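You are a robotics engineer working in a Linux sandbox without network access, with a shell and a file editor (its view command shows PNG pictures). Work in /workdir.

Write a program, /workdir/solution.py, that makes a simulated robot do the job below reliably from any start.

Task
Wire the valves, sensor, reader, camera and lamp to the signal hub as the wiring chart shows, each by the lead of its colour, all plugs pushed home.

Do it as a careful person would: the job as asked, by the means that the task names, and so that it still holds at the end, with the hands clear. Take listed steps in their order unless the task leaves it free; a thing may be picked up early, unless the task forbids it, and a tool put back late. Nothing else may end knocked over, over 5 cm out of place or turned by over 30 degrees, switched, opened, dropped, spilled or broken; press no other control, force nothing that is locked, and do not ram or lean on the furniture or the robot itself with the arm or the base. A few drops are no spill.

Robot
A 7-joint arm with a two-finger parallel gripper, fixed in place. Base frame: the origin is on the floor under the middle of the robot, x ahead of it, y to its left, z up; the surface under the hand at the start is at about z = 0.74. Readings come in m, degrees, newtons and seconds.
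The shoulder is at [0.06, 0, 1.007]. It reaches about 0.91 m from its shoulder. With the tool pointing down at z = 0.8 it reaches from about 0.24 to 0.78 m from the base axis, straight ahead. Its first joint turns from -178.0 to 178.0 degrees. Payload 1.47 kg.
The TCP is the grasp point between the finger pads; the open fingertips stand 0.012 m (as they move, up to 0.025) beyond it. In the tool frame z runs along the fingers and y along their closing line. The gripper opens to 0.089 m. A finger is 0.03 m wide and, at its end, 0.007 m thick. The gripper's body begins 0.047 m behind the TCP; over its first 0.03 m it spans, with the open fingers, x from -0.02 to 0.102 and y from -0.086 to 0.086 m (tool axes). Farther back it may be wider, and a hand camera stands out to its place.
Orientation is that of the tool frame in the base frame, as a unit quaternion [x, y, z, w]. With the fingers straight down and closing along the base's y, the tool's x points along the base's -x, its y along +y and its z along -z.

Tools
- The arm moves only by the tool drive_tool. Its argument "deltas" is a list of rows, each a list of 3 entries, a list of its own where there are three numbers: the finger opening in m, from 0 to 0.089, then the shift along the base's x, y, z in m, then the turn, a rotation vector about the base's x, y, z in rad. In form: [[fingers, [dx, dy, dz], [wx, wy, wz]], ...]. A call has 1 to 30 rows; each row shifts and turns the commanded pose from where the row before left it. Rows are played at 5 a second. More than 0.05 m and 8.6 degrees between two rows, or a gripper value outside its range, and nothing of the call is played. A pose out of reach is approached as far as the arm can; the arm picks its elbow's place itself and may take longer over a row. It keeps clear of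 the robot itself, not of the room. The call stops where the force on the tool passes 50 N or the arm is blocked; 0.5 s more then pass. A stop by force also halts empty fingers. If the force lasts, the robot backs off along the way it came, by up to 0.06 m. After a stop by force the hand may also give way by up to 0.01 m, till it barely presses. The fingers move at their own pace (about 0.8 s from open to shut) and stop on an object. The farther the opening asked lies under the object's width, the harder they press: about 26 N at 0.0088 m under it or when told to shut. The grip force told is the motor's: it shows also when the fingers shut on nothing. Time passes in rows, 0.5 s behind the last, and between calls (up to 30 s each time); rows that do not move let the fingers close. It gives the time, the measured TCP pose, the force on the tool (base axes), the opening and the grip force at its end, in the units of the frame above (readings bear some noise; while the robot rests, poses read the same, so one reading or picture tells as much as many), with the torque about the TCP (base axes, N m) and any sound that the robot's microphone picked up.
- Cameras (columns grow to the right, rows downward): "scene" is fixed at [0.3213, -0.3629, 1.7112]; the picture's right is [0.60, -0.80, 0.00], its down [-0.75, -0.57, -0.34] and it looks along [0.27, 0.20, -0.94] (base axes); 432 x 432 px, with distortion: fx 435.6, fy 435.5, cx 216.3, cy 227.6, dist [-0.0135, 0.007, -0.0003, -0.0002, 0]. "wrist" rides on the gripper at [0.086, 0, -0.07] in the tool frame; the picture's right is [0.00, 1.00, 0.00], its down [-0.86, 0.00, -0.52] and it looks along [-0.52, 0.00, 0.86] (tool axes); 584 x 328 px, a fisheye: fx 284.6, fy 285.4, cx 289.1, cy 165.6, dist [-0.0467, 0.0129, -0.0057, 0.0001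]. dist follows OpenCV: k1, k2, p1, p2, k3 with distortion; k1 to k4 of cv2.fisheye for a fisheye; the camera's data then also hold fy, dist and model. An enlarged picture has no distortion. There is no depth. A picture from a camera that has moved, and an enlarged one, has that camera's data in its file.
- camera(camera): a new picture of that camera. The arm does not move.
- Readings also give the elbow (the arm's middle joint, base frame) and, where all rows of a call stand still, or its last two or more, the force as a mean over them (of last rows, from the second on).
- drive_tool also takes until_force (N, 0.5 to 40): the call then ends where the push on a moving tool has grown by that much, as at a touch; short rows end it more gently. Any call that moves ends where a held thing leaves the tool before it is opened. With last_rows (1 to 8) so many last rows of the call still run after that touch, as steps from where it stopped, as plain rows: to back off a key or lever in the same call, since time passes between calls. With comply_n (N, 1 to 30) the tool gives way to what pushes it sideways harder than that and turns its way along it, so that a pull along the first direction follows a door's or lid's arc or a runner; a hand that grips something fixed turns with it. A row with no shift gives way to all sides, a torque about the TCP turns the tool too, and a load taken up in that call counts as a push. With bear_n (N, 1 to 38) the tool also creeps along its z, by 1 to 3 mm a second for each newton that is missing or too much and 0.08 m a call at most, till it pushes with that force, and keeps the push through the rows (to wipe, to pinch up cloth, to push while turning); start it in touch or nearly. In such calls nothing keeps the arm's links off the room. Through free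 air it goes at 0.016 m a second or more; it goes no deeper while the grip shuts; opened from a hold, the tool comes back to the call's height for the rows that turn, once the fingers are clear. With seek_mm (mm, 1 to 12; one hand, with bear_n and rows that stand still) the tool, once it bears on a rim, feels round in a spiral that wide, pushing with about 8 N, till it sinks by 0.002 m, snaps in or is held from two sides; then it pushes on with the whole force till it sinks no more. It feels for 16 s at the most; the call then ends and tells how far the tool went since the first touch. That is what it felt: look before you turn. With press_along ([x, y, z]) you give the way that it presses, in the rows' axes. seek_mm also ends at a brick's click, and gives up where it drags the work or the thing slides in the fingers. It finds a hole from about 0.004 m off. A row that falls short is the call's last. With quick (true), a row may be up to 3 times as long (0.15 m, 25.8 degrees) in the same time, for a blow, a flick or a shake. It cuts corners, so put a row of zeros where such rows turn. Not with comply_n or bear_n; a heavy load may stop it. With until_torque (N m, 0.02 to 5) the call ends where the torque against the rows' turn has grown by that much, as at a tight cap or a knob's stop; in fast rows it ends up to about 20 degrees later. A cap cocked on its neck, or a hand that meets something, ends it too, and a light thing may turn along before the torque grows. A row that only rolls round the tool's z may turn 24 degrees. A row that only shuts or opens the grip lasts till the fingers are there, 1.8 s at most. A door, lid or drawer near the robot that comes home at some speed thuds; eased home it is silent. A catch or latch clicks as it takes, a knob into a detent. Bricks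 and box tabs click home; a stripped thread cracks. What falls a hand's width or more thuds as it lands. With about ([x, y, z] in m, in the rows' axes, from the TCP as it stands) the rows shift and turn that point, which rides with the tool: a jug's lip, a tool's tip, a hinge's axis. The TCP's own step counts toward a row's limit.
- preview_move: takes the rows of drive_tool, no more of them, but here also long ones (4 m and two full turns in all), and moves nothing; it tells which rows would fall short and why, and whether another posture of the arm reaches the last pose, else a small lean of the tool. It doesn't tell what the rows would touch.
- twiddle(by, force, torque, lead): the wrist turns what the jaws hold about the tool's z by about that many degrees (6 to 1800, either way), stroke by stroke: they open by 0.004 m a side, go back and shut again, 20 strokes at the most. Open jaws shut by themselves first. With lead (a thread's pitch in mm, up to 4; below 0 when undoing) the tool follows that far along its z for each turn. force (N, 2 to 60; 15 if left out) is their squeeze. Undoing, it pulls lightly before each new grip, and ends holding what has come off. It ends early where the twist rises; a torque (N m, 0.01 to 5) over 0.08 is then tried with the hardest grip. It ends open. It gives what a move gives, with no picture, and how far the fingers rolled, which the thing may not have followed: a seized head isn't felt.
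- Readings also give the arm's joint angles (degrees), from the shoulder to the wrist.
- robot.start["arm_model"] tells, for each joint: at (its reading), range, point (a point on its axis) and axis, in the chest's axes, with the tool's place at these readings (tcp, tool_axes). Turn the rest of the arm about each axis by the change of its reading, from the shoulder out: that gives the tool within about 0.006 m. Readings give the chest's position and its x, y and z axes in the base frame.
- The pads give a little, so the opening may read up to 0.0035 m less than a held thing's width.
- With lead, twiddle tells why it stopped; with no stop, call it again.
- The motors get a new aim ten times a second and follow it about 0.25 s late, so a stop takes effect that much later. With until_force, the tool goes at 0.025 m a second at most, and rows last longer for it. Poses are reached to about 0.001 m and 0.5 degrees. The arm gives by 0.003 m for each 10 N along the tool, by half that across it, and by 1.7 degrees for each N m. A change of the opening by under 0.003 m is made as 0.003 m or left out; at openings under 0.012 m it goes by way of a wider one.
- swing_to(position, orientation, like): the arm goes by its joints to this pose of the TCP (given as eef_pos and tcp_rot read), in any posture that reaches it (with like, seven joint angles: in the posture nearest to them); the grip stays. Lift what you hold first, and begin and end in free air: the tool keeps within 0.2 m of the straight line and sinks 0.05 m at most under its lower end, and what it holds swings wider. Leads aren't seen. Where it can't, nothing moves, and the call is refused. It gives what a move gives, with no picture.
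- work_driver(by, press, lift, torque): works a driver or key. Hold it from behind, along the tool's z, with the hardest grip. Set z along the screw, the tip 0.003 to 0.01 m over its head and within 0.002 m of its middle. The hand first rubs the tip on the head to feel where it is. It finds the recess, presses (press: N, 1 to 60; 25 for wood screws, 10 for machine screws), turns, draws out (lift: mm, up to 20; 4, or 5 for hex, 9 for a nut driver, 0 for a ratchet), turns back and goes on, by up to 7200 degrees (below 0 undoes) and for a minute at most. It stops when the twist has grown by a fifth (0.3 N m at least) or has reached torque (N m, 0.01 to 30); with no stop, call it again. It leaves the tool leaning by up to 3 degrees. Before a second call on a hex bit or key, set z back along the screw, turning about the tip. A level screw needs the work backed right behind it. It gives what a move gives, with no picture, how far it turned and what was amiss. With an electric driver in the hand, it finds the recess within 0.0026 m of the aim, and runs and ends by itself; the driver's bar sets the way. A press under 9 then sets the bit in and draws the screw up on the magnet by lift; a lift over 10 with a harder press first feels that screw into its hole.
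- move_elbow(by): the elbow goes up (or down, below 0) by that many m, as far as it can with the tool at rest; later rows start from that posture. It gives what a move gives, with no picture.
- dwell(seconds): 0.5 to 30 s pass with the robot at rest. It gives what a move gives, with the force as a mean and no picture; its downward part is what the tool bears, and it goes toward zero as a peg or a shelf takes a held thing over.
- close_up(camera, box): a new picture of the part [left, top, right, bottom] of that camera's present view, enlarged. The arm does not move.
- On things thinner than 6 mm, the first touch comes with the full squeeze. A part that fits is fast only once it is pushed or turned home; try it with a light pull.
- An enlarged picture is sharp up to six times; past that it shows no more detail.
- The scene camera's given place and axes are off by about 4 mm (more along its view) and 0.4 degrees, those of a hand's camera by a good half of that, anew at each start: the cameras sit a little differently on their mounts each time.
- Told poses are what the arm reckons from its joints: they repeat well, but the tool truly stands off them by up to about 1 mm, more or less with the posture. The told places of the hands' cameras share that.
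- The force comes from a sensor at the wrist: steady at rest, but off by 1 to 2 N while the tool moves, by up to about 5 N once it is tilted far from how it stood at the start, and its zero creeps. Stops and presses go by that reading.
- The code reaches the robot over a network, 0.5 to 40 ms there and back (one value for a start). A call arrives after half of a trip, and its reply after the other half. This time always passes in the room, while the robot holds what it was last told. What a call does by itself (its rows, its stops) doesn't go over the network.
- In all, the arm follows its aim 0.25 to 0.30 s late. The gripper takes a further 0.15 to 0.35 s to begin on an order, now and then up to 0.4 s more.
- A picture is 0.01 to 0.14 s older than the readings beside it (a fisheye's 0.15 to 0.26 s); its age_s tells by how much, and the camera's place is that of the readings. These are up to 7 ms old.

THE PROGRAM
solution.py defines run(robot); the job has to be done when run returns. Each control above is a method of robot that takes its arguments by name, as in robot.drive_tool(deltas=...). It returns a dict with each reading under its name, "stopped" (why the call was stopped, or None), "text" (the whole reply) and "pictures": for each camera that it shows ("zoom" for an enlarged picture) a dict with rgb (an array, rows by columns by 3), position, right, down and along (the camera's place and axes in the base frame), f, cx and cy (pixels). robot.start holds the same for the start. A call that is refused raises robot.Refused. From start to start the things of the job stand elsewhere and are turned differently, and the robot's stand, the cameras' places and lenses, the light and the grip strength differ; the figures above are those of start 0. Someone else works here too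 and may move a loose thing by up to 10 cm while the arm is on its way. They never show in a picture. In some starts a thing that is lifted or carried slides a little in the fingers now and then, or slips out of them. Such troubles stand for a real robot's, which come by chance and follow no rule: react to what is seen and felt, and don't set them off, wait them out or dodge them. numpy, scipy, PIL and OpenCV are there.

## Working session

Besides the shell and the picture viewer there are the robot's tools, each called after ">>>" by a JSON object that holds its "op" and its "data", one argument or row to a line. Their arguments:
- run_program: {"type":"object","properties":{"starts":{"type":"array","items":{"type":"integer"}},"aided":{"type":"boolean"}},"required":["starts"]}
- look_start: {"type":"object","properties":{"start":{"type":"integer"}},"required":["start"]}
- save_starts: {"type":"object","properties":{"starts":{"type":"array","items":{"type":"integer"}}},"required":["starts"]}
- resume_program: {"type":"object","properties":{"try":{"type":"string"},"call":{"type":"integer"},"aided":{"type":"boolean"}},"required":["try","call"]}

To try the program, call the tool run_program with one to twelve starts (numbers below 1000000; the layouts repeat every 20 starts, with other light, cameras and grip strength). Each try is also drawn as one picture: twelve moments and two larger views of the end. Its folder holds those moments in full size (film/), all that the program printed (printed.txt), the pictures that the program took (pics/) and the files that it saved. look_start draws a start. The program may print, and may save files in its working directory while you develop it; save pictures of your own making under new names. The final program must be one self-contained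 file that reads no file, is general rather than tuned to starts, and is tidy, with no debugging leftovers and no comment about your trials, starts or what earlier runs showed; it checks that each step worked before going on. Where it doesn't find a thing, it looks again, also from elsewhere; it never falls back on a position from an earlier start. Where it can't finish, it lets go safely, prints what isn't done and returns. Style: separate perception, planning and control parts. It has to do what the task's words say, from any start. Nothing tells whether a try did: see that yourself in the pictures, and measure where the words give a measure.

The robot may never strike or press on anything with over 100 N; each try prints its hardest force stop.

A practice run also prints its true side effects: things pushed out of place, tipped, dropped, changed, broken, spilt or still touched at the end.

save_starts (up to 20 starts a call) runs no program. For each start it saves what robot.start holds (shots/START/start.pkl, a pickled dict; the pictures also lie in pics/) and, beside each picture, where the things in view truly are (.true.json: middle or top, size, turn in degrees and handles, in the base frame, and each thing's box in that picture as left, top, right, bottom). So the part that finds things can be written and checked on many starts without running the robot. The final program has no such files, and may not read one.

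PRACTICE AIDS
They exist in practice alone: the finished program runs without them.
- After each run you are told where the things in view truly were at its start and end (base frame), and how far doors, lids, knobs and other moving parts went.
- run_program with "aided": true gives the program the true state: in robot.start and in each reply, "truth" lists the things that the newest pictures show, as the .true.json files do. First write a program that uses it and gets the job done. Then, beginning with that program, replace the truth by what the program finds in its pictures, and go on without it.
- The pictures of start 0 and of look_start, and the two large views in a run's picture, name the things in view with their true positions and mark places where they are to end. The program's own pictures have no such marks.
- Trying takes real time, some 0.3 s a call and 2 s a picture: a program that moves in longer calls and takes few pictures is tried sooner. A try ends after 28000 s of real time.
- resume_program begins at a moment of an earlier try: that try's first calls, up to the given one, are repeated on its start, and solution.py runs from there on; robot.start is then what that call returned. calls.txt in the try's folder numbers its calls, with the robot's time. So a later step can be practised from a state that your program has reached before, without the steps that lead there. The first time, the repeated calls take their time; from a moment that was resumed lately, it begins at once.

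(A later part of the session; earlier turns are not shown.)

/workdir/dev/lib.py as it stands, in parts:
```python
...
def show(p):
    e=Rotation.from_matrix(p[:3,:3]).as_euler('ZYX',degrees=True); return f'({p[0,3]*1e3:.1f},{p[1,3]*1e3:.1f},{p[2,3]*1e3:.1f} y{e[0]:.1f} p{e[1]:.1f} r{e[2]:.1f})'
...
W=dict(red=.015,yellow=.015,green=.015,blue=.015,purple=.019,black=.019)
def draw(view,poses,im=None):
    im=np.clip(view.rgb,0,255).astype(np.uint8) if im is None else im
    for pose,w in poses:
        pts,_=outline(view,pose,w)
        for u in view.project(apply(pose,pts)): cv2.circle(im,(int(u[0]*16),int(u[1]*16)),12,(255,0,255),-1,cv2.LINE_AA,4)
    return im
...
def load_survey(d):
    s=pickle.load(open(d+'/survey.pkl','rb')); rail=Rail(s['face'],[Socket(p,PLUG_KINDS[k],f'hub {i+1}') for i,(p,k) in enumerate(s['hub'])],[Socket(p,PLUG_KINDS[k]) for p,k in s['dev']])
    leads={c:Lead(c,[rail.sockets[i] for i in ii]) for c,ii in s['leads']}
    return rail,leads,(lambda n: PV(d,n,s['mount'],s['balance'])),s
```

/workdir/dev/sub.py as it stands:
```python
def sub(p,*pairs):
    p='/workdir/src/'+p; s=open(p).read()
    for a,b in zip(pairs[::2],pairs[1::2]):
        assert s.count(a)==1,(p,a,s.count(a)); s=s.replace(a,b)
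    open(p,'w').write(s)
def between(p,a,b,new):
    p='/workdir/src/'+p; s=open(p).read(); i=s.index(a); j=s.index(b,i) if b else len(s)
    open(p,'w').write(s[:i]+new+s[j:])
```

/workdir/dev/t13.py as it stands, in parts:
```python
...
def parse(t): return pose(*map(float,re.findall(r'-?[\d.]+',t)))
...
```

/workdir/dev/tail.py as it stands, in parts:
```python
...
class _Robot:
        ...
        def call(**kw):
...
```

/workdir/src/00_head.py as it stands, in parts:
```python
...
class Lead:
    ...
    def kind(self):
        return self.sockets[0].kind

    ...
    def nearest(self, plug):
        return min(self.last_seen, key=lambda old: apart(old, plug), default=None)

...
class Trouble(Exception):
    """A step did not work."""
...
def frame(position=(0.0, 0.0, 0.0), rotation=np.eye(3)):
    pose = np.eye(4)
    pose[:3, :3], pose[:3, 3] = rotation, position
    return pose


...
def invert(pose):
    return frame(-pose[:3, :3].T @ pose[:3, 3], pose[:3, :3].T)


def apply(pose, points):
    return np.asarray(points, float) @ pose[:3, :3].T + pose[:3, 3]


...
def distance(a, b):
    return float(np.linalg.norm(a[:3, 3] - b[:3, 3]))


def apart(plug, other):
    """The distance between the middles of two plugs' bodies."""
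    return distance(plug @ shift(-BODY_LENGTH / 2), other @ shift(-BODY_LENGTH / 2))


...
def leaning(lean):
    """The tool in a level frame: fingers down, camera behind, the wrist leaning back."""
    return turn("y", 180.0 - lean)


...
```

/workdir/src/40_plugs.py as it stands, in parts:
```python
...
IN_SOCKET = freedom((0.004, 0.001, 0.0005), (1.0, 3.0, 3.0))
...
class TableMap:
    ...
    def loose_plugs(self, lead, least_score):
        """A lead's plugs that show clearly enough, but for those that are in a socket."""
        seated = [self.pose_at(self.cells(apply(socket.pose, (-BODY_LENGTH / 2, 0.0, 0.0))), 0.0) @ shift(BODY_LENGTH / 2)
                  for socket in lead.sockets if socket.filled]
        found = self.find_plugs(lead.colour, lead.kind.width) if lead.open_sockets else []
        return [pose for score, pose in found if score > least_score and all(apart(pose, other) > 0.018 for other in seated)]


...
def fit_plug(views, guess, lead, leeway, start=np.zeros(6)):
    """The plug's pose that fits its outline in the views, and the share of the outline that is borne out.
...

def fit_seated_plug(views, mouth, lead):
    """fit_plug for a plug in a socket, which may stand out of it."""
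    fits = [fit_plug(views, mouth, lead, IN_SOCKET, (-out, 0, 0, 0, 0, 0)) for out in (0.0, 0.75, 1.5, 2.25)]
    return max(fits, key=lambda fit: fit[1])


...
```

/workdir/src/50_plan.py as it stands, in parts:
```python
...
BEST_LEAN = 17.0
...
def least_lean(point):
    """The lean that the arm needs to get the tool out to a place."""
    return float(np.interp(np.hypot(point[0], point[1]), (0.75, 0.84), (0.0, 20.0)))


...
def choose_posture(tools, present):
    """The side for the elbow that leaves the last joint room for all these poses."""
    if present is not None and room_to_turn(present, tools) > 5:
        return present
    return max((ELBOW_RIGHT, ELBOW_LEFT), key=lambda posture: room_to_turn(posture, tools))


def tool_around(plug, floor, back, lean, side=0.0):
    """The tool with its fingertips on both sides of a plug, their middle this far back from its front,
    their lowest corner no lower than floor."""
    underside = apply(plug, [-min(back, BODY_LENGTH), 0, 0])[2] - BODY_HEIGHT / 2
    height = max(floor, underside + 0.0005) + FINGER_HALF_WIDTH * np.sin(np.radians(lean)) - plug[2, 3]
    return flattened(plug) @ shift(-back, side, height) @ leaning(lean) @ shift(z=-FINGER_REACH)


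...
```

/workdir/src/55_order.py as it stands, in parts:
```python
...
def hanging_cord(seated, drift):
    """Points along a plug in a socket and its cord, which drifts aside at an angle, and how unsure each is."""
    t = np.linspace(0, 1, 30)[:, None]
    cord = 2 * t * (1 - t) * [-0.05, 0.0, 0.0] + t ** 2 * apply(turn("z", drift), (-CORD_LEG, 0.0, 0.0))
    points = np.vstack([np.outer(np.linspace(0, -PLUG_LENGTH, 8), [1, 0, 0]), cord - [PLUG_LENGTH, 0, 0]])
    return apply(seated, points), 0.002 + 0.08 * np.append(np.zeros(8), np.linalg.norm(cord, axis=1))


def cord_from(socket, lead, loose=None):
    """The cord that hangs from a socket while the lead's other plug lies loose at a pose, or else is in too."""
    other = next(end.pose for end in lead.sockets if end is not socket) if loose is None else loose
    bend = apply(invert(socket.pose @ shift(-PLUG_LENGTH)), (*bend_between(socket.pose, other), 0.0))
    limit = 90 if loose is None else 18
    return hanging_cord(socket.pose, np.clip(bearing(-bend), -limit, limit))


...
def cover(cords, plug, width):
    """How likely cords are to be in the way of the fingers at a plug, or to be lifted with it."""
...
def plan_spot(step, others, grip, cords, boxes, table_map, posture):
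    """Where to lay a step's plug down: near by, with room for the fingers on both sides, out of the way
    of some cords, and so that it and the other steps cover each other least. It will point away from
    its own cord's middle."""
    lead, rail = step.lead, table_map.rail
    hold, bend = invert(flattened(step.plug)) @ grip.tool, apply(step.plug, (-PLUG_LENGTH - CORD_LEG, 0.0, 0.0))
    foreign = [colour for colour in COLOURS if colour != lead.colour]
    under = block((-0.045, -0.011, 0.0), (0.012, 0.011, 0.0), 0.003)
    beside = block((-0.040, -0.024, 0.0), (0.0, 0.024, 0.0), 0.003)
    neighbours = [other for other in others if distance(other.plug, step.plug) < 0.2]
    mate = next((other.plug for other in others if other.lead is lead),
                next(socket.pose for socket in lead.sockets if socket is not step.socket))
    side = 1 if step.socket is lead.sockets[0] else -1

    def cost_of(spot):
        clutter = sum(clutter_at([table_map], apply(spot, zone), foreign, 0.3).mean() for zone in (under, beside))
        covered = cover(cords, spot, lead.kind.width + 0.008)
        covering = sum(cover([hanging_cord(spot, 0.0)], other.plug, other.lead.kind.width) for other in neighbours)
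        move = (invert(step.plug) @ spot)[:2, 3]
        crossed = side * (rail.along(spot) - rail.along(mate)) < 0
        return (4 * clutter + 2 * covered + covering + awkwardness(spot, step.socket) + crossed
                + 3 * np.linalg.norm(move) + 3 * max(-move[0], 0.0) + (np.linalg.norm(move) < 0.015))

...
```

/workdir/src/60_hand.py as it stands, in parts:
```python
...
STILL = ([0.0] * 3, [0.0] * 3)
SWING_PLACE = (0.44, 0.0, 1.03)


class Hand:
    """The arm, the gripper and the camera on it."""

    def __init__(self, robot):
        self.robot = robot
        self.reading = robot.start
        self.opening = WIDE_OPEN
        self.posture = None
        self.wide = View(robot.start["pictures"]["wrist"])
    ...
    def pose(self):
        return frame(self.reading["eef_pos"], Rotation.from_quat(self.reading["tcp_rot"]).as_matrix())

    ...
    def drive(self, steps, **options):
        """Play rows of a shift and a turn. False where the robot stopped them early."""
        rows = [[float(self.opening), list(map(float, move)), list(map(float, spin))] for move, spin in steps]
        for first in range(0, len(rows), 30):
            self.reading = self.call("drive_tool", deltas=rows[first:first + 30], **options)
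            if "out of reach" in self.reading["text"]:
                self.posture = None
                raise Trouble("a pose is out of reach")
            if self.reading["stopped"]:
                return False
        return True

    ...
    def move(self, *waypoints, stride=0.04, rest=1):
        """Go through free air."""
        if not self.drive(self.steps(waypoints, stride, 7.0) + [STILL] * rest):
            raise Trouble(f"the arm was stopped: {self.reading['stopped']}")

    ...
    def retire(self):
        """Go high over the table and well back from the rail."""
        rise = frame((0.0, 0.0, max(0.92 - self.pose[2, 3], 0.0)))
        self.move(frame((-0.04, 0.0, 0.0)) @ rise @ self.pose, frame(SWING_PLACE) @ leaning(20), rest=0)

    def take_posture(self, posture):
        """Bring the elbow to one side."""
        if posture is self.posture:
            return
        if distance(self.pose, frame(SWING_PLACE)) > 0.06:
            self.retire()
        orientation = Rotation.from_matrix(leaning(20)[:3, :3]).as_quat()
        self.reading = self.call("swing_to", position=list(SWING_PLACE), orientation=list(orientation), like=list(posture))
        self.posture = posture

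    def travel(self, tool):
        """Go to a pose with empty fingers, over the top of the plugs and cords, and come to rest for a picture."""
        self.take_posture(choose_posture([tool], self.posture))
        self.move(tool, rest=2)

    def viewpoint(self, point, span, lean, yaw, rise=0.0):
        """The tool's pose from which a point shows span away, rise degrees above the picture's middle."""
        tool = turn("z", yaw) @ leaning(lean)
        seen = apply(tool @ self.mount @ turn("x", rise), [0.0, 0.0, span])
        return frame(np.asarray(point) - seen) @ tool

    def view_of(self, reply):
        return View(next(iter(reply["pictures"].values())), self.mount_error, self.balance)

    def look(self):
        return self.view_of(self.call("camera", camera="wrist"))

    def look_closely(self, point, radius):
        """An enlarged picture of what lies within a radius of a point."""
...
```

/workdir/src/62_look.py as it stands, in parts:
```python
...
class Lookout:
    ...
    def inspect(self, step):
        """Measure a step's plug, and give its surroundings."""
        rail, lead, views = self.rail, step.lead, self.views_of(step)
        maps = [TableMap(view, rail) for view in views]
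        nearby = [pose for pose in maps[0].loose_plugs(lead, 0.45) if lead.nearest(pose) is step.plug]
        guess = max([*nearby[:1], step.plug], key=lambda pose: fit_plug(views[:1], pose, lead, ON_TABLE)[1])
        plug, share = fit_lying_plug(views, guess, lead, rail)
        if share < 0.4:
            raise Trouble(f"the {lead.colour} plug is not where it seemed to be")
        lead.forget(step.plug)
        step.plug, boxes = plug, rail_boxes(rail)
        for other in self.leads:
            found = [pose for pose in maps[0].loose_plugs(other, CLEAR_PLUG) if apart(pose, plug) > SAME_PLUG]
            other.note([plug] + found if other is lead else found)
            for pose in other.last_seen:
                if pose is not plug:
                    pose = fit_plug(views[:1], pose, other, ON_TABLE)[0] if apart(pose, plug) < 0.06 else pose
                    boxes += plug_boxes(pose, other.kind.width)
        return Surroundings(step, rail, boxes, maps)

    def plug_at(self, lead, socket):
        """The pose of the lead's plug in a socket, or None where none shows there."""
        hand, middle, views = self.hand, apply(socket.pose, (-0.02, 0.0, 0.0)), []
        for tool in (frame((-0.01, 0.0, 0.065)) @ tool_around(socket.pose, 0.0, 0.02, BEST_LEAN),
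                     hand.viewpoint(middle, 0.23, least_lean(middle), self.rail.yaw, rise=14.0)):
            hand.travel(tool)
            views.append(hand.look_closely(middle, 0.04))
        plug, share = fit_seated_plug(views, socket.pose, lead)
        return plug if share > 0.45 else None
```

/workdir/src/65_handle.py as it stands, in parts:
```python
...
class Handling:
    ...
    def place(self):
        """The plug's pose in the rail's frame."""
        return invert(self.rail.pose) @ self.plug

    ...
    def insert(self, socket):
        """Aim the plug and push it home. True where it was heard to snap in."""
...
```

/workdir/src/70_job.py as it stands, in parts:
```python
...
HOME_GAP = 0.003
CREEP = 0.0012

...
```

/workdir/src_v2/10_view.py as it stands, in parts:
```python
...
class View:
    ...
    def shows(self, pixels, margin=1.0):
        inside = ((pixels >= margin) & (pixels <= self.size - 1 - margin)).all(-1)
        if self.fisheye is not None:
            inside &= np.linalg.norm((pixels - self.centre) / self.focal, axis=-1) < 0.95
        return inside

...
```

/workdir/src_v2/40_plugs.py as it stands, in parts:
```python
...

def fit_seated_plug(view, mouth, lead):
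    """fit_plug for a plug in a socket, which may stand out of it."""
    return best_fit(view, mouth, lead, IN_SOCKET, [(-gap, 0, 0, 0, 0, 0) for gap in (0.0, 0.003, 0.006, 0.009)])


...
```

```bash
cd /workdir; python - <<'E'
import sys; sys.path.insert(0,'dev')
from sub import *
sub('62_look.py','''if lead.nearest(pose) is step.plug]''','''
                  if lead.nearest(pose) is step.plug and apart(pose, step.plug) < 0.03]''','loose_plugs(lead, 0.45) \n','loose_plugs(lead, 0.45)\n')
sub('55_order.py','''        covering = sum(cover([hanging_cord(spot, 0.0)], other.plug, other.lead.kind.width) for other in neighbours)
''','''        own = [hanging_cord(spot, 0.0)] + [cord_from(socket, lead, spot) for socket in seated]
        covering = sum(cover(own, other.plug, other.lead.kind.width) for other in others)
''','''    neighbours = [other for other in others if distance(other.plug, step.plug) < 0.2]
''','''    seated = [socket for socket in lead.sockets if socket.filled and socket is not step.socket]
''')
open('dev/over.py','w').write('''import sys,re,glob,os
for d in [os.path.basename(x) for a in sys.argv[1:] for x in sorted(glob.glob(f'/workdir/runs/{a}*' if '_' not in a else f'/workdir/runs/{a}'))]:
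    print('=====',d); out=''; n=0
    for l in open(f'/workdir/runs/{d}/printed.txt'):
        l=l.rstrip()
        m=re.match(r'    #(\\d+)',l)
        if m:
            n=int(m[1])
            if 'heard:' in l: out+=' <'+l.split('heard: ')[1].split('|')[0].split('STOPPED')[0].strip()+'>'
            if 'swing_to' in l: out+=' ~'
            if 'seek_mm' in l: out+=' seek'
            elif 'STOPPED' in l and "until_force': 3" not in l: out+=' STOP['+l.split('STOPPED ')[1].split(': ',1)[-1][:18]+']'
            continue
        if l.startswith(('> serve','> make_way')):
            m=re.search(r'\\[(\\w+)@\\((\\d+)\\.\\d,(-?\\d+)\\.\\d,(\\d+)\\.\\d y(-?\\d+).*?->(\\w+)',l)
            print(out); out=f"#{n} {l.split('[')[-1][:-1]} {m[1][:3]}{m[6]}{'*' if 'make_way' in l else ''}"
        elif l.startswith('  inspect ='):
            m=re.search(r'@\\((\\d+)\\.\\d,(-?\\d+)\\.\\d,(\\d+)\\.\\d y(-?\\d+).*?\\)(.*) cpu',l); out+=f' [{m[1]},{m[2]}{"" if m[3]=="747" else ","+m[3]} y{m[4]}]{m[5]}'
        elif l.startswith('  plan_grip') or l.startswith('  plan_tow'):
            c=re.search(r't([\\d.]+) c([\\d.]+)\\)',l); out+=(' g' if 'plan_grip' in l else ' t')+(c[2] if c else '-')
        elif l.startswith('> tow'): out+=' TOW'
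        elif l.startswith('  plan_spot'):
            m=re.search(r'= \\((\\d+)\\.\\d,(-?\\d+)\\.\\d,(\\d+)\\.\\d y(-?\\d+)',l); out+=f'({m[1]},{m[2]} y{m[4]})'
        elif l.startswith('> plug_in'): out+=' IN'
        elif l.startswith(('> unplug','> reseat')): out+=' '+l[2:8].upper()+':'+''.join(re.search(r'\\[(\\w\\w\\w)\\w*, (\\w+)',l).groups())
        elif l.startswith('> scan_table'): out+=' SCAN'
        elif l.startswith('> audit'): out+=' AUDIT'
        elif l.startswith('> touch_housing'): out+=' touch'
        elif l.startswith('  fit_seated_plug'):
            m=re.search(r'\\], \\(([\\d.]+),.*= \\[\\(([\\d.]+),.*, ([\\d.]+)\\]',l); out+=f' {float(m[1])-float(m[2]):.1f}/{float(m[3])*10:.0f}'
        elif l.startswith('Setback'): out+=' !'+l[9:70].replace('the ','')
        elif l.startswith(('Not done','All plugs','END','Traceback')) or 'Error' in l: print(out); out=l
    print(out)
''')
E
sed -i 's/^_LIMIT = .*/_LIMIT = 420/' dev/tail.py; ./build.sh dev; cd dev; (python sim.py 0 > /tmp/s0.txt & python sim.py 1 > /tmp/s1.txt; wait); cat /tmp/s0.txt /tmp/s1.txt | grep -v 'r0.[0-3]'
```

```text
1897 solution.py
2 r0.4  rD bD kH TOW(pH 41,48) kD pH yH gH pD[0.28] gD TOW(yD 3,66) rH yD bH
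6 r0.6  bD rD yD TOW(rH 43,-54) bH[0.20] rH yH kH TOW(pH -74,-42) kD pH pD[0.35] gH gD
18 r0.4  TOW(kD 49,0) pH gD pD kD gH[0.19] kH yH rH yD bH bD rD[0.22]
tows 19 8.248270511627197
5 r0.5  TOW(bH -8,-54) bD rD yD rH[0.13] bH yH gD TOW(gH 42,-24) pD kD pH kH gH[0.14]
tows 20 6.383732318878174
```

>>> {"op": "run_program", "data": {
  "starts": [4],
  "aided": true
}}

```text
start 4: the program ran to its end; ended at 333 s after 178 calls; force stops 0; side effects: none; picture: runs/012_start4/film.png
truly, at the start (base frame, m): red lead middle [0.527, -0.026, 0.744]; red plug middle [0.634, 0.025, 0.747], turned -74.0 degrees; red plug middle [0.643, -0.018, 0.747], turned -76.0 degrees; blue lead middle [0.475, 0.089, 0.743]; blue plug middle [0.584, 0.136, 0.747], turned -79.0 degrees; blue plug middle [0.594, 0.085, 0.747], turned -79.0 degrees; yellow lead middle [0.521, -0.087, 0.744]; yellow plug middle [0.637, -0.069, 0.747], turned -93.0 degrees; yellow plug middle [0.64, -0.117, 0.747], turned -92.0 degrees; black lead middle [0.513, -0.22, 0.743]; black plug middle [0.615, -0.159, 0.747], turned -72.0 degrees; black plug middle [0.631, -0.208, 0.747], turned -72.0 degrees; green lead middle [0.513, -0.414, 0.743]; green plug middle [0.624, -0.372, 0.747], turned -82.0 degrees; green plug middle [0.631, -0.424, 0.747], turned -82.0 degrees; purple lead middle [0.505, -0.322, 0.743]
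truly, at the end (base frame, m): red lead middle [0.537, -0.04, 0.744]; red plug middle [0.634, 0.025, 0.747], turned -74.0 degrees; red plug middle [0.652, -0.016, 0.747], turned -67.0 degrees; blue lead middle [0.475, 0.089, 0.743]; blue plug middle [0.584, 0.136, 0.747], turned -79.0 degrees; blue plug middle [0.594, 0.085, 0.747], turned -79.0 degrees; yellow lead middle [0.559, -0.107, 0.755]; yellow plug middle [0.65, -0.063, 0.747], turned -93.0 degrees; yellow plug middle [0.695, -0.125, 0.78], turned -90.0 degrees; black lead middle [0.583, -0.24, 0.762]; black plug middle [0.693, -0.165, 0.78], turned -90.0 degrees; black plug middle [0.693, -0.315, 0.78], turned -90.0 degrees; green lead middle [0.513, -0.414, 0.743]; green plug middle [0.624, -0.372, 0.747], turned -83.0 degrees; green plug middle [0.631, -0.424, 0.747], turned -81.0 degrees; purple lead middle [0.542, -0.27, 0.752]
....................................................................................
...................................................................................................
...................................................................................................
...................................................................................................
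...................................................................................................
...................................................................................................
...................................................................................................
...................................................................................................
...................................................................................................
...................................................................................................
...................................................................................................
...................................................................................................
...................................................................................................
...................................................................................................
...................................................................................................
...................................................................................................
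...................................................................................................
...................................................................................................
...................................................................................................
...................................................................................................
...................................................................................................
...................................................................................................
...................................................................................................
...................................................................................................
...................................................................................................
END 425 s real
```

```bash
cd /workdir/dev; python over.py 012; grep -E "PLAN|cpu[1-9]" ../runs/012_start4/printed.txt | cut -c1-260 | head -20; grep -A4 "bear_n': 10" ../runs/012_start4/printed.txt | sed -e 's/ j\[[^]]*\]//' -e 's/drive_tool//' | cut -c1-160 | head -24
```

```text
===== 012_start4
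 ~ !robot refused: it found no way there; nothing moved. ~ ~ SCAN AUDIT
#41 94s purD* [638,-305 y18] t0.10 TOW(568,-407 y-14)
#57 149s blaD [647,-204 y18] g0.40 t0.10 IN <snap> !a pose is out of reach. ~
#88 226s purH6 ~ [621,-256 y18] g0.42 t0.10 IN <snap> -1.2/5
#120 307s blaH4 [640,-144 y47] g0.17 t0.10 IN <snap> -1.1/6
#149 372s yelH3 [653,-117 y-1] g0.17 t0.10 IN <snap> -0.6/6
Traceback (most recent call last):
SystemError: time limit
END 425 s real
  calibrate[[pic19, pic21, pic23, pic27, pic29, pic33 ..7], (701.8,-143.2,780.0 y-2.2 p0.0 r0.0), [ 0.1   0.06  0.02 -0.02 -0.06 -0.1 ]] = [[ 0.001  0.003 -0.    -0.002 -0.002  0.   ], (708.8,-143.4,779.8 y-0.0 p0.0 r0.0), [ 0.098  0.058  0.018 -0.022 -0.062 -
  calibrate[[pic19, pic21, pic23, pic27, pic29, pic33 ..7], (708.8,-145.8,779.8 y-0.0 p0.0 r0.0), [0.1000, 0.0600, 0.0200, -0.0201, -0.0599, -0.0999 ..12]] = [[ 0.001  0.003 -0.    -0.002 -0.002  0.   ], (708.8,-145.8,779.9 y-0.0 p0.0 r0.0), [ 0.1    0.06   0.
  match_chart[[[red, [<(23, 83)>, <(23, 113)>], <(27, 21)>], [blue, [<(23, 95)>, <(23, 106)>], <(29, 22)>], [yellow, [<(32, 174)>], <(29, 22)>], [black, [<(33, 180)>], <(29, 23)>], [g = [red, blue, yellow, black, green, purple] cpu7.1
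  look_down = TableMap cpu1.4
  look_down = TableMap cpu2.3
  PLAN blaD(645,-204,18) purH6(620,-258,18) greH5(641,-372,6) purD(637,-307,18) blaH4(629,-155,18) greD(648,-423,6) yelH3(653,-118,-0) yelD(650,-73,-6) redH2(660,-16,12) bluH1(610,88,12) bluD(600,139,12) redD(649,29,18) c0.99 THREAT purple@(636.9,-306.7,747.4 
  look_down = TableMap cpu1.4
  PLAN blaD(646,-204,18) purH6(622,-256,18) greH5(640,-371,6) purD(638,-306,18) blaH4(630,-155,18) greD(648,-422,6) yelH3(653,-117,-0) yelD(651,-73,-6) redH2(660,-16,12) bluH1(610,88,12) bluD(600,139,12) redD(649,29,18) c0.98 THREAT purple@(637.9,-305.9,747.4 
  inspect = purple@(638.2,-305.5,747.4 y18.6 p0.0 r0.0) cpu1.8
  plan_tow[purple@(638.2,-305.5,747.4 y18.6 p0.0 r0.0)] = Grip((634.4,-306.7,766.2 y18.6 p0.0 r0.0) o31.0 t19.0 c0.10) cpu1.0
  plan_spot[purple@(638.2,-305.5,747.4 y18.6 p0.0 r0.0)->D, [red@(649.1,29.3,747.4 y18.0 p0.0 r0.0)->D, red@(659.5,-16.3,747.4 y12.0 p0.0 r0.0)->H2, blue@(599.6,138.8,747.4 y12.0 p0 = (568.7,-407.4,747.4 y-14.4 p0.0 r0.0) cpu7.3
  PLAN blaD(646,-204,18) purH6(622,-257,18) blaH4(630,-155,18) greH5(641,-371,6) yelH3(653,-117,-0) purD(569,-407,-14) greD(648,-422,6) yelD(651,-73,-6) redH2(660,-16,12) bluH1(610,88,12) bluD(600,139,12) redD(649,29,18) c0.71  cpu0.6
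  look_down = TableMap cpu1.8
  PLAN blaD(645,-204,18) purH6(620,-257,18) blaH4(629,-155,18) greH5(640,-372,6) yelH3(652,-118,-0) purD(569,-410,-18) greD(647,-424,6) yelD(650,-73,-6) redH2(659,-17,12) bluH1(610,88,12) bluD(600,139,12) redD(649,29,18) c0.75  cpu0.5
  inspect = black@(647.0,-204.3,747.4 y18.2 p0.0 r0.0) cpu1.8
  plan_tow[black@(647.0,-204.3,747.4 y18.2 p0.0 r0.0)] = Grip((643.2,-205.5,766.2 y18.2 p0.0 r0.0) o31.0 t19.0 c0.10) cpu1.0
  PLAN purH6(622,-256,18) greH5(640,-372,6) blaH4(631,-154,18) yelH3(652,-118,-0) purD(569,-410,-18) greD(647,-424,6) yelD(650,-73,-6) redH2(659,-17,12) bluH1(610,88,12) bluD(600,139,12) redD(649,29,18) c0.72  cpu0.3
  look_down = TableMap cpu1.8
  PLAN purH6(621,-257,18) blaH4(629,-151,36) greH5(640,-372,6) yelH3(653,-118,-0) purD(569,-410,-18) greD(647,-424,6) yelD(650,-73,-6) redH2(660,-16,12) bluH1(610,88,12) bluD(600,139,12) redD(649,28,18) c0.72  cpu0.4
  inspect = purple@(621.6,-256.3,747.4 y18.2 p0.0 r0.0) cpu1.5
    #75  7 {'bear_n': 10.0} 2.9s t=158.0 (674.2,-315.0,802.5 y-0.4 p-18.6 r0.1) F[-7.69  2.92  2.05] o18.6 
    #76  9 {'bear_n': 22.0} 3.5s t=160.3 (681.0,-315.2,802.3 y-0.3 p-18.2 r0.3) F[-18.73   7.29   4.35] o19.4 heard: snap
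    #77  3 {} 1.5s t=161.5 (680.8,-315.0,802.1 y-0.5 p-18.6 r0.2) F[-5.98 -0.65 -0.07] o19.4 
    #78  3 {} 1.3s t=162.6 (680.8,-315.0,802.1 y-0.5 p-18.6 r0.2) F[-5.08 -0.61 -0.12] o19.4 
    #79  3 {} 1.1s t=163.8 (680.7,-315.0,802.0 y-0.5 p-18.8 r0.2) F[-1.83 -1.86 -0.98] o19.4 
--
    #108  7 {'bear_n': 10.0} 3.7s t=231.8 (679.2,-244.6,803.2 y-0.3 p-12.6 r-0.2) F[-5.07  1.46  1.72] o18.6 
    #109  9 {'bear_n': 22.0} 3.9s t=234.1 (684.8,-245.3,803.1 y-0.3 p-12.3 r0.3) F[-18.85   5.66   5.08] o19.4 heard: snap
    #110  3 {} 1.7s t=235.2 (684.7,-245.0,803.0 y-0.3 p-12.5 r-0.3) F[-7.92 -0.36  0.66] o19.4 
    #111  3 {} 2.0s t=236.4 (684.7,-245.0,803.0 y-0.3 p-12.6 r-0.3) F[-5.78 -0.6   0.3 ] o19.4 
    #112  3 {} 1.8s t=237.6 (684.6,-244.9,802.9 y-0.3 p-12.9 r-0.4) F[-2.46 -1.6  -0.65] o19.4 
--
    #138  7 {'bear_n': 10.0} 2.9s t=280.1 (676.9,-165.1,802.3 y-0.5 p-13.9 r0.4) F[-7.02  1.58  2.  ] o19.4 
    #139  9 {'bear_n': 22.0} 3.4s t=282.4 (683.3,-165.1,802.2 y-0.4 p-13.6 r0.6) F[-18.48   4.18   4.79] o19.4 heard: snap
    #140  3 {} 1.4s t=283.6 (683.1,-164.8,802.1 y-0.6 p-13.8 r0.4) F[-6.69 -0.66 -0.05] o19.4 
    #141  3 {} 1.1s t=284.7 (683.0,-164.8,802.0 y-0.6 p-14.0 r0.3) F[-2.76 -1.55 -1.05] o19.4 
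  push_home = [True, -0.0006] cpu0.0
--
    #167  7 {'bear_n': 10.0} 3.0s t=321.6 (678.9,-124.7,803.0 y-0.5 p-13.8 r0.2) F[-4.27  1.24  1.25] o14.8 
    #168  9 {'bear_n': 22.0} 2.9s t=323.9 (684.5,-125.0,803.3 y-0.4 p-13.3 r0.4) F[-18.29   4.47   4.56] o15.2 heard: snap
    #169  3 {} 1.2s t=325.1 (684.3,-124.7,803.0 y-0.6 p-13.7 r0.1) F[-6.46 -0.21 -0.1 ] o15.2 
    #170  3 {} 1.0s t=326.2 (684.3,-124.8,803.0 y-0.5 p-13.8 r0.1) F[-5.12 -0.02 -0.14] o15.2 
    #171  3 {} 1.0s t=327.4 (684.3,-124.7,802.9 y-0.6 p-13.9 r0.1) F[-2.72 -1.22 -0.87] o15.2 
```

```bash
cd /workdir/dev; head -22 ../runs/012_start4/printed.txt | cut -c1-220; sed -n '/#81 /,/#88 /p' ../runs/012_start4/printed.txt | cut -c1-420; grep -B5 fit_seated ../runs/012_start4/printed.txt | grep -E "close_up|fit_seated" | cut -c1-200
```

```text
    #1 drive_tool 9 {} 1.4s t=2.4 (439.9,0.1,1029.7 y-0.0 p-20.0 r0.2) F[0.6 0.1 0. ] o88.9 j[  24  -37  -20  144  -17   52 -166] 
    #2 swing_to 0 {'position': [0.44, 0.0, 1.03], 'like': [85, 65, -85, 120, 80, 55, 130]} 3.8s t=8.8 (439.7,0.4,1030.1 y0.1 p-19.8 r-0.1) F[0.3 0.  0.1] o88.9 j[  91   81 -132  138   68   97  127] 
    #3 drive_tool 6 {} 1.6s t=10.6 (525.5,-39.3,941.8 y-0.4 p-25.3 r0.3) F[ 0.81 -0.2  -0.36] o88.9 j[  82   79 -112  137   88   83  122] 
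    #4 camera 0 {} 1.5s
  find_hub[pic4] = (701.4,-143.5,780.0 y-2.2 p0.0 r0.0) cpu0.4
    #5 drive_tool 7 {} 1.6s t=12.9 (519.3,-135.2,1097.8 y-2.2 p-44.8 r-0.1) F[0.06 0.05 0.54] o88.9 j[  73   69 -129  134   89   84  111] 
    #6 close_up 0 {'box': [147, 0, 431, 284]} 1.8s
    #7 drive_tool 7 {} 1.4s t=14.9 (513.4,-135.3,902.8 y-1.5 p-44.1 r-0.5) F[ 0.28 -0.12 -0.2 ] o88.9 j[  76   74 -102  150  116   72   97] 
    #8 close_up 0 {'box': [156, 2, 422, 268]} 1.6s
    #9 drive_tool 6 {} 1.1s t=16.8 (635.0,-140.2,891.0 y-2.2 p-28.0 r0.2) F[ 0.53 -0.11 -0.07] o88.9 j[ 55  75 -95 117 100  75 116] 
    #10 close_up 0 {'box': [128, 0, 448, 320]} 1.5s
    #11 drive_tool 6 {} 1.0s t=18.6 (649.5,-139.8,978.8 y-2.3 p-3.1 r-0.1) F[-0.14  0.16  0.26] o88.9 j[ 35  68 -99  79  72 100 135] 
    #12 close_up 0 {'box': [146, 0, 430, 284]} 1.5s
    #13 drive_tool 8 {} 1.3s t=20.9 (440.0,0.8,1030.0 y-0.1 p-20.0 r0.0) F[ 0.3 -0.1 -0.3] o88.9 j[  89   83 -132  137   69  100  127] 
Setback: the robot refused: it found no way there; nothing moved.
    #14 drive_tool 6 {} 1.0s t=22.7 (525.1,-9.4,942.0 y0.2 p-24.8 r-0.2) F[0.89 0.01 0.05] o88.9 j[  84   86 -113  137   90   88  126] 
    #15 camera 0 {} 1.3s
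  find_hub[pic15] = (701.8,-143.2,780.0 y-2.2 p0.0 r0.0) cpu0.4
    #16 drive_tool 7 {} 1.3s t=25.0 (519.9,-105.7,1097.6 y-2.3 p-45.1 r0.1) F[ 0.15 -0.04  0.39] o88.9 j[  74   76 -130  136   92   87  115] 
    #17 close_up 0 {'box': [130, 0, 412, 282]} 1.4s
    #18 drive_tool 7 {} 1.2s t=27.0 (512.8,-104.0,903.3 y-1.9 p-44.2 r-0.1) F[ 0.4  -0.02 -0.08] o88.9 j[  82   83 -102  153  119   76  104] 
    #19 close_up 0 {'box': [129, 3, 393, 267]} 1.6s
    #81 drive_tool 5 {} 0.9s t=166.9 (661.1,-312.4,865.0 y0.0 p-18.9 r0.0) F[-0.1  0.1  0. ] o28.1 j[ 18  71 -83  85  88  77 112] 
> confirm [black, D, True] [209s]
> plug_at [black, D] [209s]
    #82 drive_tool 3 {} 1.1s t=168.0 (670.9,-316.0,865.3 y0.0 p-17.1 r-0.1) F[ 0.19 -0.29  0.12] o28.1 j[ 16  72 -82  80  86  78 115] 
    #83 close_up 0 {'box': [227, 73, 355, 201]} 1.3s TRUE (617,-161,747 y33 t90) (693,-315,780 y0 t89)
    #84 drive_tool 5 {} 1.1s t=169.2 (701.3,-312.8,925.7 y0.0 p-2.7 r-0.3) F[0.7 0.8 0.3] o28.1 j[-13  73 -80  25  75  99 142] out of reach, approached as far as the arm can: row 3 (row 3: the arm is stretched; short by 0.006 m and 1.0 degrees)
Setback: a pose is out of reach.
  STATE 84 [('red', [(0, 0.0), (0, 0.0)]), ('blue', [(0, 0.0), (0, 0.0)]), ('yellow', [(0, 0.0), (0, 0.0)]), ('black', [(0, 0.0), (1, 0.0)]), ('green', [(0, 0.0), (0, 0.0)]), ('purple', [(0, 0.0), (0, 0.0)])]
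> advance [3] [213s]
  PLAN purH6(622,-256,18) greH5(640,-372,6) blaH4(631,-154,18) yelH3(652,-118,-0) purD(569,-410,-18) greD(647,-424,6) yelD(650,-73,-6) redH2(659,-17,12) bluH1(610,88,12) bluD(600,139,12) redD(649,29,18) c0.72  cpu0.3
> look_down [[ 0.622 -0.256  0.747]] [213s]
    #85 drive_tool 12 {} 2.3s t=173.3 (440.0,-1.6,1028.6 y-0.3 p-20.1 r0.4) F[ 0.1 -0.1  0.1] o30.8 j[  90   81 -132  138   68   98  127] 
    #86 swing_to 0 {'position': [0.44, 0.0, 1.03], 'like': [-85, 65, 85, 120, -80, 55, -130]} 4.7s t=182.2 (440.4,-0.5,1029.4 y0.0 p-19.8 r0.0) F[ 0.2 -0.1  0. ] o30.8 j[-107   64  132  139  -56   79 -136] 
    #87 drive_tool 11 {} 2.3s t=185.7 (620.1,-254.2,925.6 y-22.3 p-0.4 r-0.0) F[ 0.14 -0.37  0.09] o30.8 j[ -71   61   82   79  -60   88 -152] 
    #88 camera 0 {} 1.4s TRUE (617,-161,747 y33 t90) (693,-315,780 y0 t89)
    #116 close_up 0 {'box': [226, 71, 354, 199]} 1.4s TRUE 
    #118 close_up 0 {'box': [238, 43, 338, 143]} 1.4s TRUE 
  fit_seated_plug[[pic116, pic118], (708.8,-245.7,779.9 y-0.0 p0.0 r0.0), purple] = [(710.0,-245.3,779.7 y-0.7 p-0.6 r-0.4), 0.5057] cpu0.3
    #145 close_up 0 {'box': [226, 72, 354, 200]} 1.3s TRUE (693,-165,780 y0 t89) (693,-315,780 y0 t90)
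    #147 close_up 0 {'box': [238, 42, 338, 142]} 1.4s TRUE (693,-165,780 y0 t89) (693,-315,780 y0 t90)
  fit_seated_plug[[pic145, pic147], (708.8,-165.9,779.9 y-0.0 p0.0 r0.0), black] = [(709.9,-165.6,779.0 y-0.1 p0.5 r-0.4), 0.6263] cpu0.3
    #175 close_up 0 {'box': [226, 71, 354, 199]} 1.2s TRUE (650,-63,747 y-3 t90) (695,-125,780 y0 t89)
    #177 close_up 0 {'box': [239, 42, 339, 142]} 1.4s TRUE (650,-63,747 y-3 t90) (695,-125,780 y0 t89)
  fit_seated_plug[[pic175, pic177], (708.8,-125.8,779.9 y-0.0 p0.0 r0.0), yellow] = [(709.4,-125.3,780.1 y-0.5 p-0.6 r-0.1), 0.5842] cpu0.3
```

```bash
cd /workdir/dev; cat > t22.py <<'E'
from t13 import *
def seated(run):
    for l in open(f'../runs/{run}/printed.txt'):
        m=re.match(r'  fit_seated_plug\[\[pic(\d+), pic(\d+)\], \((.*?)\), (\w+)',l)
        if m: yield int(m[1]),int(m[2]),parse(m[3]),m[4]
if __name__=='__main__':
  ims=[]
  for run in sys.argv[1:]:
    rail,leads,V,s=load_survey('../runs/'+run)
    for a,b,p,c in seated(run):
        r=[fit_seated_plug([V(k)],p,leads[c]) for k in (a,b)]
        print(a,c,[(show(invert(p)@f),round(q,2)) for f,q in r])
        ims+=[cv2.resize(draw(V(k),[(f,W[c])]),(380,380),interpolation=cv2.INTER_AREA) for k,(f,q) in zip((a,b),r)]
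  cv2.imwrite('a.png',np.vstack([np.hstack(ims[0:6:2]),np.hstack(ims[1:6:2])])[...,::-1])
E
python t22.py 012_start4
```

```text
116 purple [('(-0.1,-0.2,0.4 y-0.5 p1.2 r-0.0)', 0.98), ('(0.7,0.6,0.3 y-0.4 p2.6 r-0.2)', 0.95)]
145 black [('(0.3,-0.2,-0.5 y-0.0 p2.1 r0.2)', 0.92), ('(1.0,0.4,-0.3 y-0.1 p-1.3 r-0.1)', 0.97)]
175 yellow [('(0.3,0.1,0.5 y-0.7 p-0.7 r0.2)', 0.8), ('(0.4,0.6,0.3 y-0.4 p2.1 r0.1)', 0.86)]
```

View /workdir/dev/a.png

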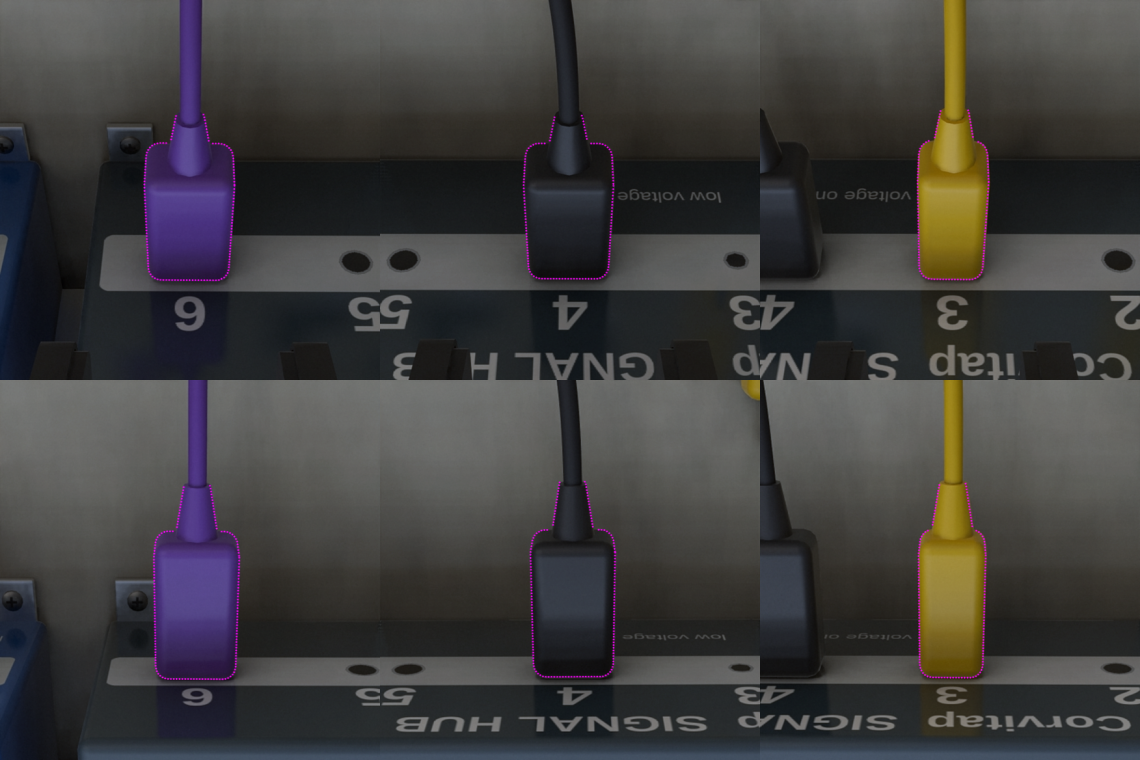

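```bash
cd /workdir; python - <<'E'
import sys; sys.path.insert(0,'dev')
from sub import *
between('62_look.py','    def plug_at',None,'''    def plug_at(self, lead, socket):
        """The pose of the lead's plug in a socket, seen from above or else from behind. None where none shows."""
        hand, middle = self.hand, apply(socket.pose, (-0.02, 0.0, 0.0))
        for tool in (hand.viewpoint(middle, 0.22, least_lean(middle * 1.04) + 2, self.rail.yaw, rise=14.0),
                     frame((-0.01, 0.0, 0.07)) @ tool_around(socket.pose, 0.0, 0.02, BEST_LEAN)):
            hand.travel(tool)
            plug, share = fit_seated_plug(hand.look_closely(middle, 0.04), socket.pose, lead)
            if share > 0.55:
                return plug
        return None


''')
sub('40_plugs.py','def fit_seated_plug(views, mouth, lead):','def fit_seated_plug(view, mouth, lead):','fit_plug(views, mouth, lead, IN_SOCKET','fit_plug([view], mouth, lead, IN_SOCKET')
between('60_hand.py','    def take_posture','    def viewpoint','''    def take_posture(self, posture):
        """Bring the elbow to one side. The arm does not find a way from every place."""
        if posture is self.posture:
            return
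        self.retire()
        for ahead, up, lean in SWING_VARIANTS:
            position = np.add(SWING_PLACE, (ahead, 0.0, up)).tolist()
            orientation = Rotation.from_matrix(leaning(lean)[:3, :3]).as_quat().tolist()
            try:
                self.reading = self.call("swing_to", position=position, orientation=orientation, like=list(posture))
            except Trouble:
                self.move(frame(position) @ leaning(lean), rest=0)
            else:
                self.posture = posture
                return
        raise Trouble("the arm could not change its posture")

    def travel(self, tool):
        """Go to a pose with empty fingers, over the top of the plugs and cords, and come to rest for a picture.
        For that it will do to come near."""
        self.take_posture(choose_posture([tool], self.posture))
        try:
            self.move(tool, rest=2)
        except OutOfReach:
            self.drive([STILL] * 2)

''')
sub('60_hand.py','''raise Trouble("a pose is out of reach")''','''raise OutOfReach("a pose is out of reach")''',
'SWING_PLACE = (0.44, 0.0, 1.03)\n','SWING_PLACE = (0.44, 0.0, 1.03)\nSWING_VARIANTS = ((0.0, 0.0, 20), (0.03, 0.02, 15), (-0.03, 0.04, 25), (0.05, 0.06, 20), (0.0, 0.0, 10))\n',
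'class Hand:','''class OutOfReach(Trouble):
    """The arm stopped short of a pose."""


class Hand:''',
'''        rise = frame((0.0, 0.0, max(0.92 - self.pose[2, 3], 0.0)))
        self.move(frame((-0.04, 0.0, 0.0)) @ rise @ self.pose, frame(SWING_PLACE) @ leaning(20), rest=0)
''','''        away = frame((-0.04 * (self.pose[0, 3] > 0.52), 0.0, max(0.92 - self.pose[2, 3], 0.0)))
        self.move(away @ self.pose, frame(SWING_PLACE) @ leaning(20), rest=0)
''')
sub('70_job.py','CREEP = 0.0012','CREEP = 0.0015')
s=open('dev/over.py').read()
s=s.replace("""r'\\], \\(([\\d.]+),.*= \\[\\(([\\d.]+),.*, ([\\d.]+)\\]'""","""r'pic\\d+, \\(([\\d.]+),.*= \\[\\(([\\d.]+),.*, ([\\d.]+)\\]'""")
open('dev/over.py','w').write(s)
E
grep -n "fit_seated" -A1 dev/over.py; sed -i 's/^_LIMIT = .*/_LIMIT = 2400/' dev/tail.py; sed -i "s/('.' \* 99 + '\\\\n') \* 40/(' ' * 3000 + '\\\\n')/" dev/tail.py; tail -2 dev/tail.py; ./build.sh dev
```

```text
29:        elif l.startswith('  fit_seated_plug'):
30-            m=re.search(r'pic\d+, \(([\d.]+),.*= \[\(([\d.]+),.*, ([\d.]+)\]',l); out+=f' {float(m[1])-float(m[2]):.1f}/{float(m[3])*10:.0f}'
    except Exception: _tb.print_exc(file=__import__('sys').stdout)
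    print((' ' * 3000 + '\n') + 'END', round(_time.time() - _T0), 's real')
1914 solution.py
```

>>> {"op": "run_program", "data": {
  "starts": [0,1,2,3,5,6,8,9,13,14,18,19],
  "aided": true
}}

```text
start 0: the program ran to its end; ended at 992 s after 583 calls; force stops 0; side effects: none; picture: runs/013_start0/film.png
truly, at the start (base frame, m): red lead middle [0.487, 0.058, 0.743]; red plug middle [0.596, 0.048, 0.747], turned -107.0 degrees; red plug middle [0.602, 0.024, 0.747], turned -101.0 degrees; blue lead middle [0.542, 0.125, 0.743]; blue plug middle [0.653, 0.168, 0.747], turned -82.0 degrees; blue plug middle [0.66, 0.116, 0.747], turned -82.0 degrees; yellow lead middle [0.527, -0.035, 0.743]; yellow plug middle [0.646, -0.015, 0.747], turned -93.0 degrees; yellow plug middle [0.643, -0.067, 0.747], turned -93.0 degrees; black lead middle [0.498, -0.149, 0.743]; black plug middle [0.61, -0.108, 0.747], turned -82.0 degrees; black plug middle [0.616, -0.159, 0.747], turned -82.0 degrees; green lead middle [0.54, -0.42, 0.743]; green plug middle [0.645, -0.365, 0.747], turned -75.0 degrees; green plug middle [0.658, -0.415, 0.747], turned -75.0 degrees; purple lead middle [0.472, -0.25, 0.743]
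truly, at the end (base frame, m): red lead middle [0.596, 0.082, 0.764]; red plug middle [0.693, 0.202, 0.78], turned -90.0 degrees; red plug middle [0.693, -0.035, 0.78], turned -90.0 degrees; blue lead middle [0.585, 0.088, 0.761]; blue plug middle [0.693, 0.158, 0.78], turned -90.0 degrees; blue plug middle [0.693, 0.005, 0.78], turned -90.0 degrees; yellow lead middle [0.585, -0.002, 0.76]; yellow plug middle [0.695, 0.083, 0.78], turned -90.0 degrees; yellow plug middle [0.695, -0.075, 0.78], turned -90.0 degrees; black lead middle [0.584, -0.19, 0.76]; black plug middle [0.693, -0.115, 0.78], turned -90.0 degrees; black plug middle [0.693, -0.265, 0.78], turned -90.0 degrees; green lead middle [0.598, -0.273, 0.763]; green plug middle [0.693, -0.155, 0.78], turned -90.0 degrees; green plug middle [0.693, -0.401, 0.78], turned -90.0 degrees; purple lead middle [0.588, -0.271, 0.758]
                                                                                                                                                                                                                                                                                                                                                                                                                                                                                                                                                                                                                                                                                                                                                                                                                                                                                                                                                                                                                                                                                                                                                                                                                                                                                                                                                                                                                                                                                                                                                          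                                                                                                                                                                                                                                                                                                                                                                                                                                                                                                                                                                                                                                                                                                                                                                                                                                                                                                                                                                                                                         
END 1935 s real

start 1: the program ran to its end; ended at 804 s after 456 calls; force stops 0; side effects: none; picture: runs/013_start1/film.png
truly, at the start (base frame, m): red lead middle [0.475, 0.049, 0.743]; red plug middle [0.583, 0.097, 0.747], turned -79.0 degrees; red plug middle [0.593, 0.046, 0.747], turned -79.0 degrees; blue lead middle [0.543, 0.14, 0.743]; blue plug middle [0.646, 0.198, 0.747], turned -74.0 degrees; blue plug middle [0.661, 0.148, 0.747], turned -74.0 degrees; yellow lead middle [0.535, -0.016, 0.743]; yellow plug middle [0.655, 0.002, 0.747], turned -94.0 degrees; yellow plug middle [0.651, -0.049, 0.747], turned -94.0 degrees; black lead middle [0.522, -0.128, 0.743]; black plug middle [0.64, -0.12, 0.747], turned -99.0 degrees; black plug middle [0.632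, -0.171, 0.747], turned -99.0 degrees; green lead middle [0.465, -0.379, 0.743]; green plug middle [0.569, -0.321, 0.747], turned -73.0 degrees; green plug middle [0.583, -0.371, 0.747], turned -73.0 degrees; purple lead middle [0.534, -0.224, 0.743]
truly, at the end (base frame, m): red lead middle [0.596, 0.082, 0.764]; red plug middle [0.693, 0.202, 0.78], turned -90.0 degrees; red plug middle [0.693, -0.035, 0.78], turned -90.0 degrees; blue lead middle [0.584, 0.083, 0.761]; blue plug middle [0.693, 0.158, 0.78], turned -90.0 degrees; blue plug middle [0.693, 0.005, 0.78], turned -90.0 degrees; yellow lead middle [0.585, 0.005, 0.76]; yellow plug middle [0.695, 0.083, 0.78], turned -90.0 degrees; yellow plug middle [0.695, -0.075, 0.78], turned -90.0 degrees; black lead middle [0.583, -0.189, 0.762]; black plug middle [0.693, -0.115, 0.78], turned -90.0 degrees; black plug middle [0.692, -0.264, 0.781], turned -91.0 degrees; green lead middle [0.597, -0.278, 0.767]; green plug middle [0.693, -0.155, 0.78], turned -90.0 degrees; green plug middle [0.693, -0.401, 0.78], turned -90.0 degrees; purple lead middle [0.583, -0.264, 0.76]
                                                                                                                                                                                                                                                                                                                                                                                                                                                                                                                                                                                                                                                                                                                                                                                                                                                                                                                                                                                                                                                                                                                                                                                                                                                                                             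                                                                                                                                                                                                                                                                                                                                                                                                                                                                                                                                                                                                                                                                                                                                                                                                                                                                                                                                                                                                                                                                                                                                                                                                                                                                                      
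END 1563 s real

start 2: the program ran to its end; ended at 1008 s after 544 calls; force stops 0; side effects: none; picture: runs/013_start2/film.png
truly, at the start (base frame, m): red lead middle [0.446, 0.216, 0.743]; red plug middle [0.564, 0.225, 0.747], turned -99.0 degrees; red plug middle [0.556, 0.173, 0.747], turned -99.0 degrees; blue lead middle [0.547, 0.266, 0.743]; blue plug middle [0.644, 0.311, 0.747], turned -61.0 degrees; blue plug middle [0.67, 0.266, 0.747], turned -61.0 degrees; yellow lead middle [0.537, 0.123, 0.743]; yellow plug middle [0.652, 0.161, 0.747], turned -84.0 degrees; yellow plug middle [0.657, 0.109, 0.747], turned -84.0 degrees; black lead middle [0.482, 0.027, 0.743]; black plug middle [0.6, 0.043, 0.747], turned -95.0 degrees; black plug middle [0.595, -0.009, 0.747], turned -95.0 degrees; green lead middle [0.532, -0.226, 0.743]; green plug middle [0.647, -0.197, 0.747], turned -88.0 degrees; green plug middle [0.649, -0.249, 0.747], turned -88.0 degrees; purple lead middle [0.495, -0.099, 0.743]
truly, at the end (base frame, m): red lead middle [0.596, 0.235, 0.766]; red plug middle [0.693, 0.352, 0.78], turned -89.0 degrees; red plug middle [0.693, 0.115, 0.78], turned -90.0 degrees; blue lead middle [0.587, 0.248, 0.76]; blue plug middle [0.693, 0.308, 0.78], turned -89.0 degrees; blue plug middle [0.693, 0.155, 0.78], turned -90.0 degrees; yellow lead middle [0.585, 0.154, 0.76]; yellow plug middle [0.695, 0.233, 0.78], turned -90.0 degrees; yellow plug middle [0.695, 0.075, 0.78], turned -90.0 degrees; black lead middle [0.584, -0.041, 0.762]; black plug middle [0.693, 0.035, 0.781], turned -90.0 degrees; black plug middle [0.693, -0.115, 0.781], turned -91.0 degrees; green lead middle [0.597, -0.127, 0.767]; green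 plug middle [0.693, -0.005, 0.781], turned -90.0 degrees; green plug middle [0.693, -0.25, 0.78], turned -91.0 degrees; purple lead middle [0.583, -0.112, 0.761]
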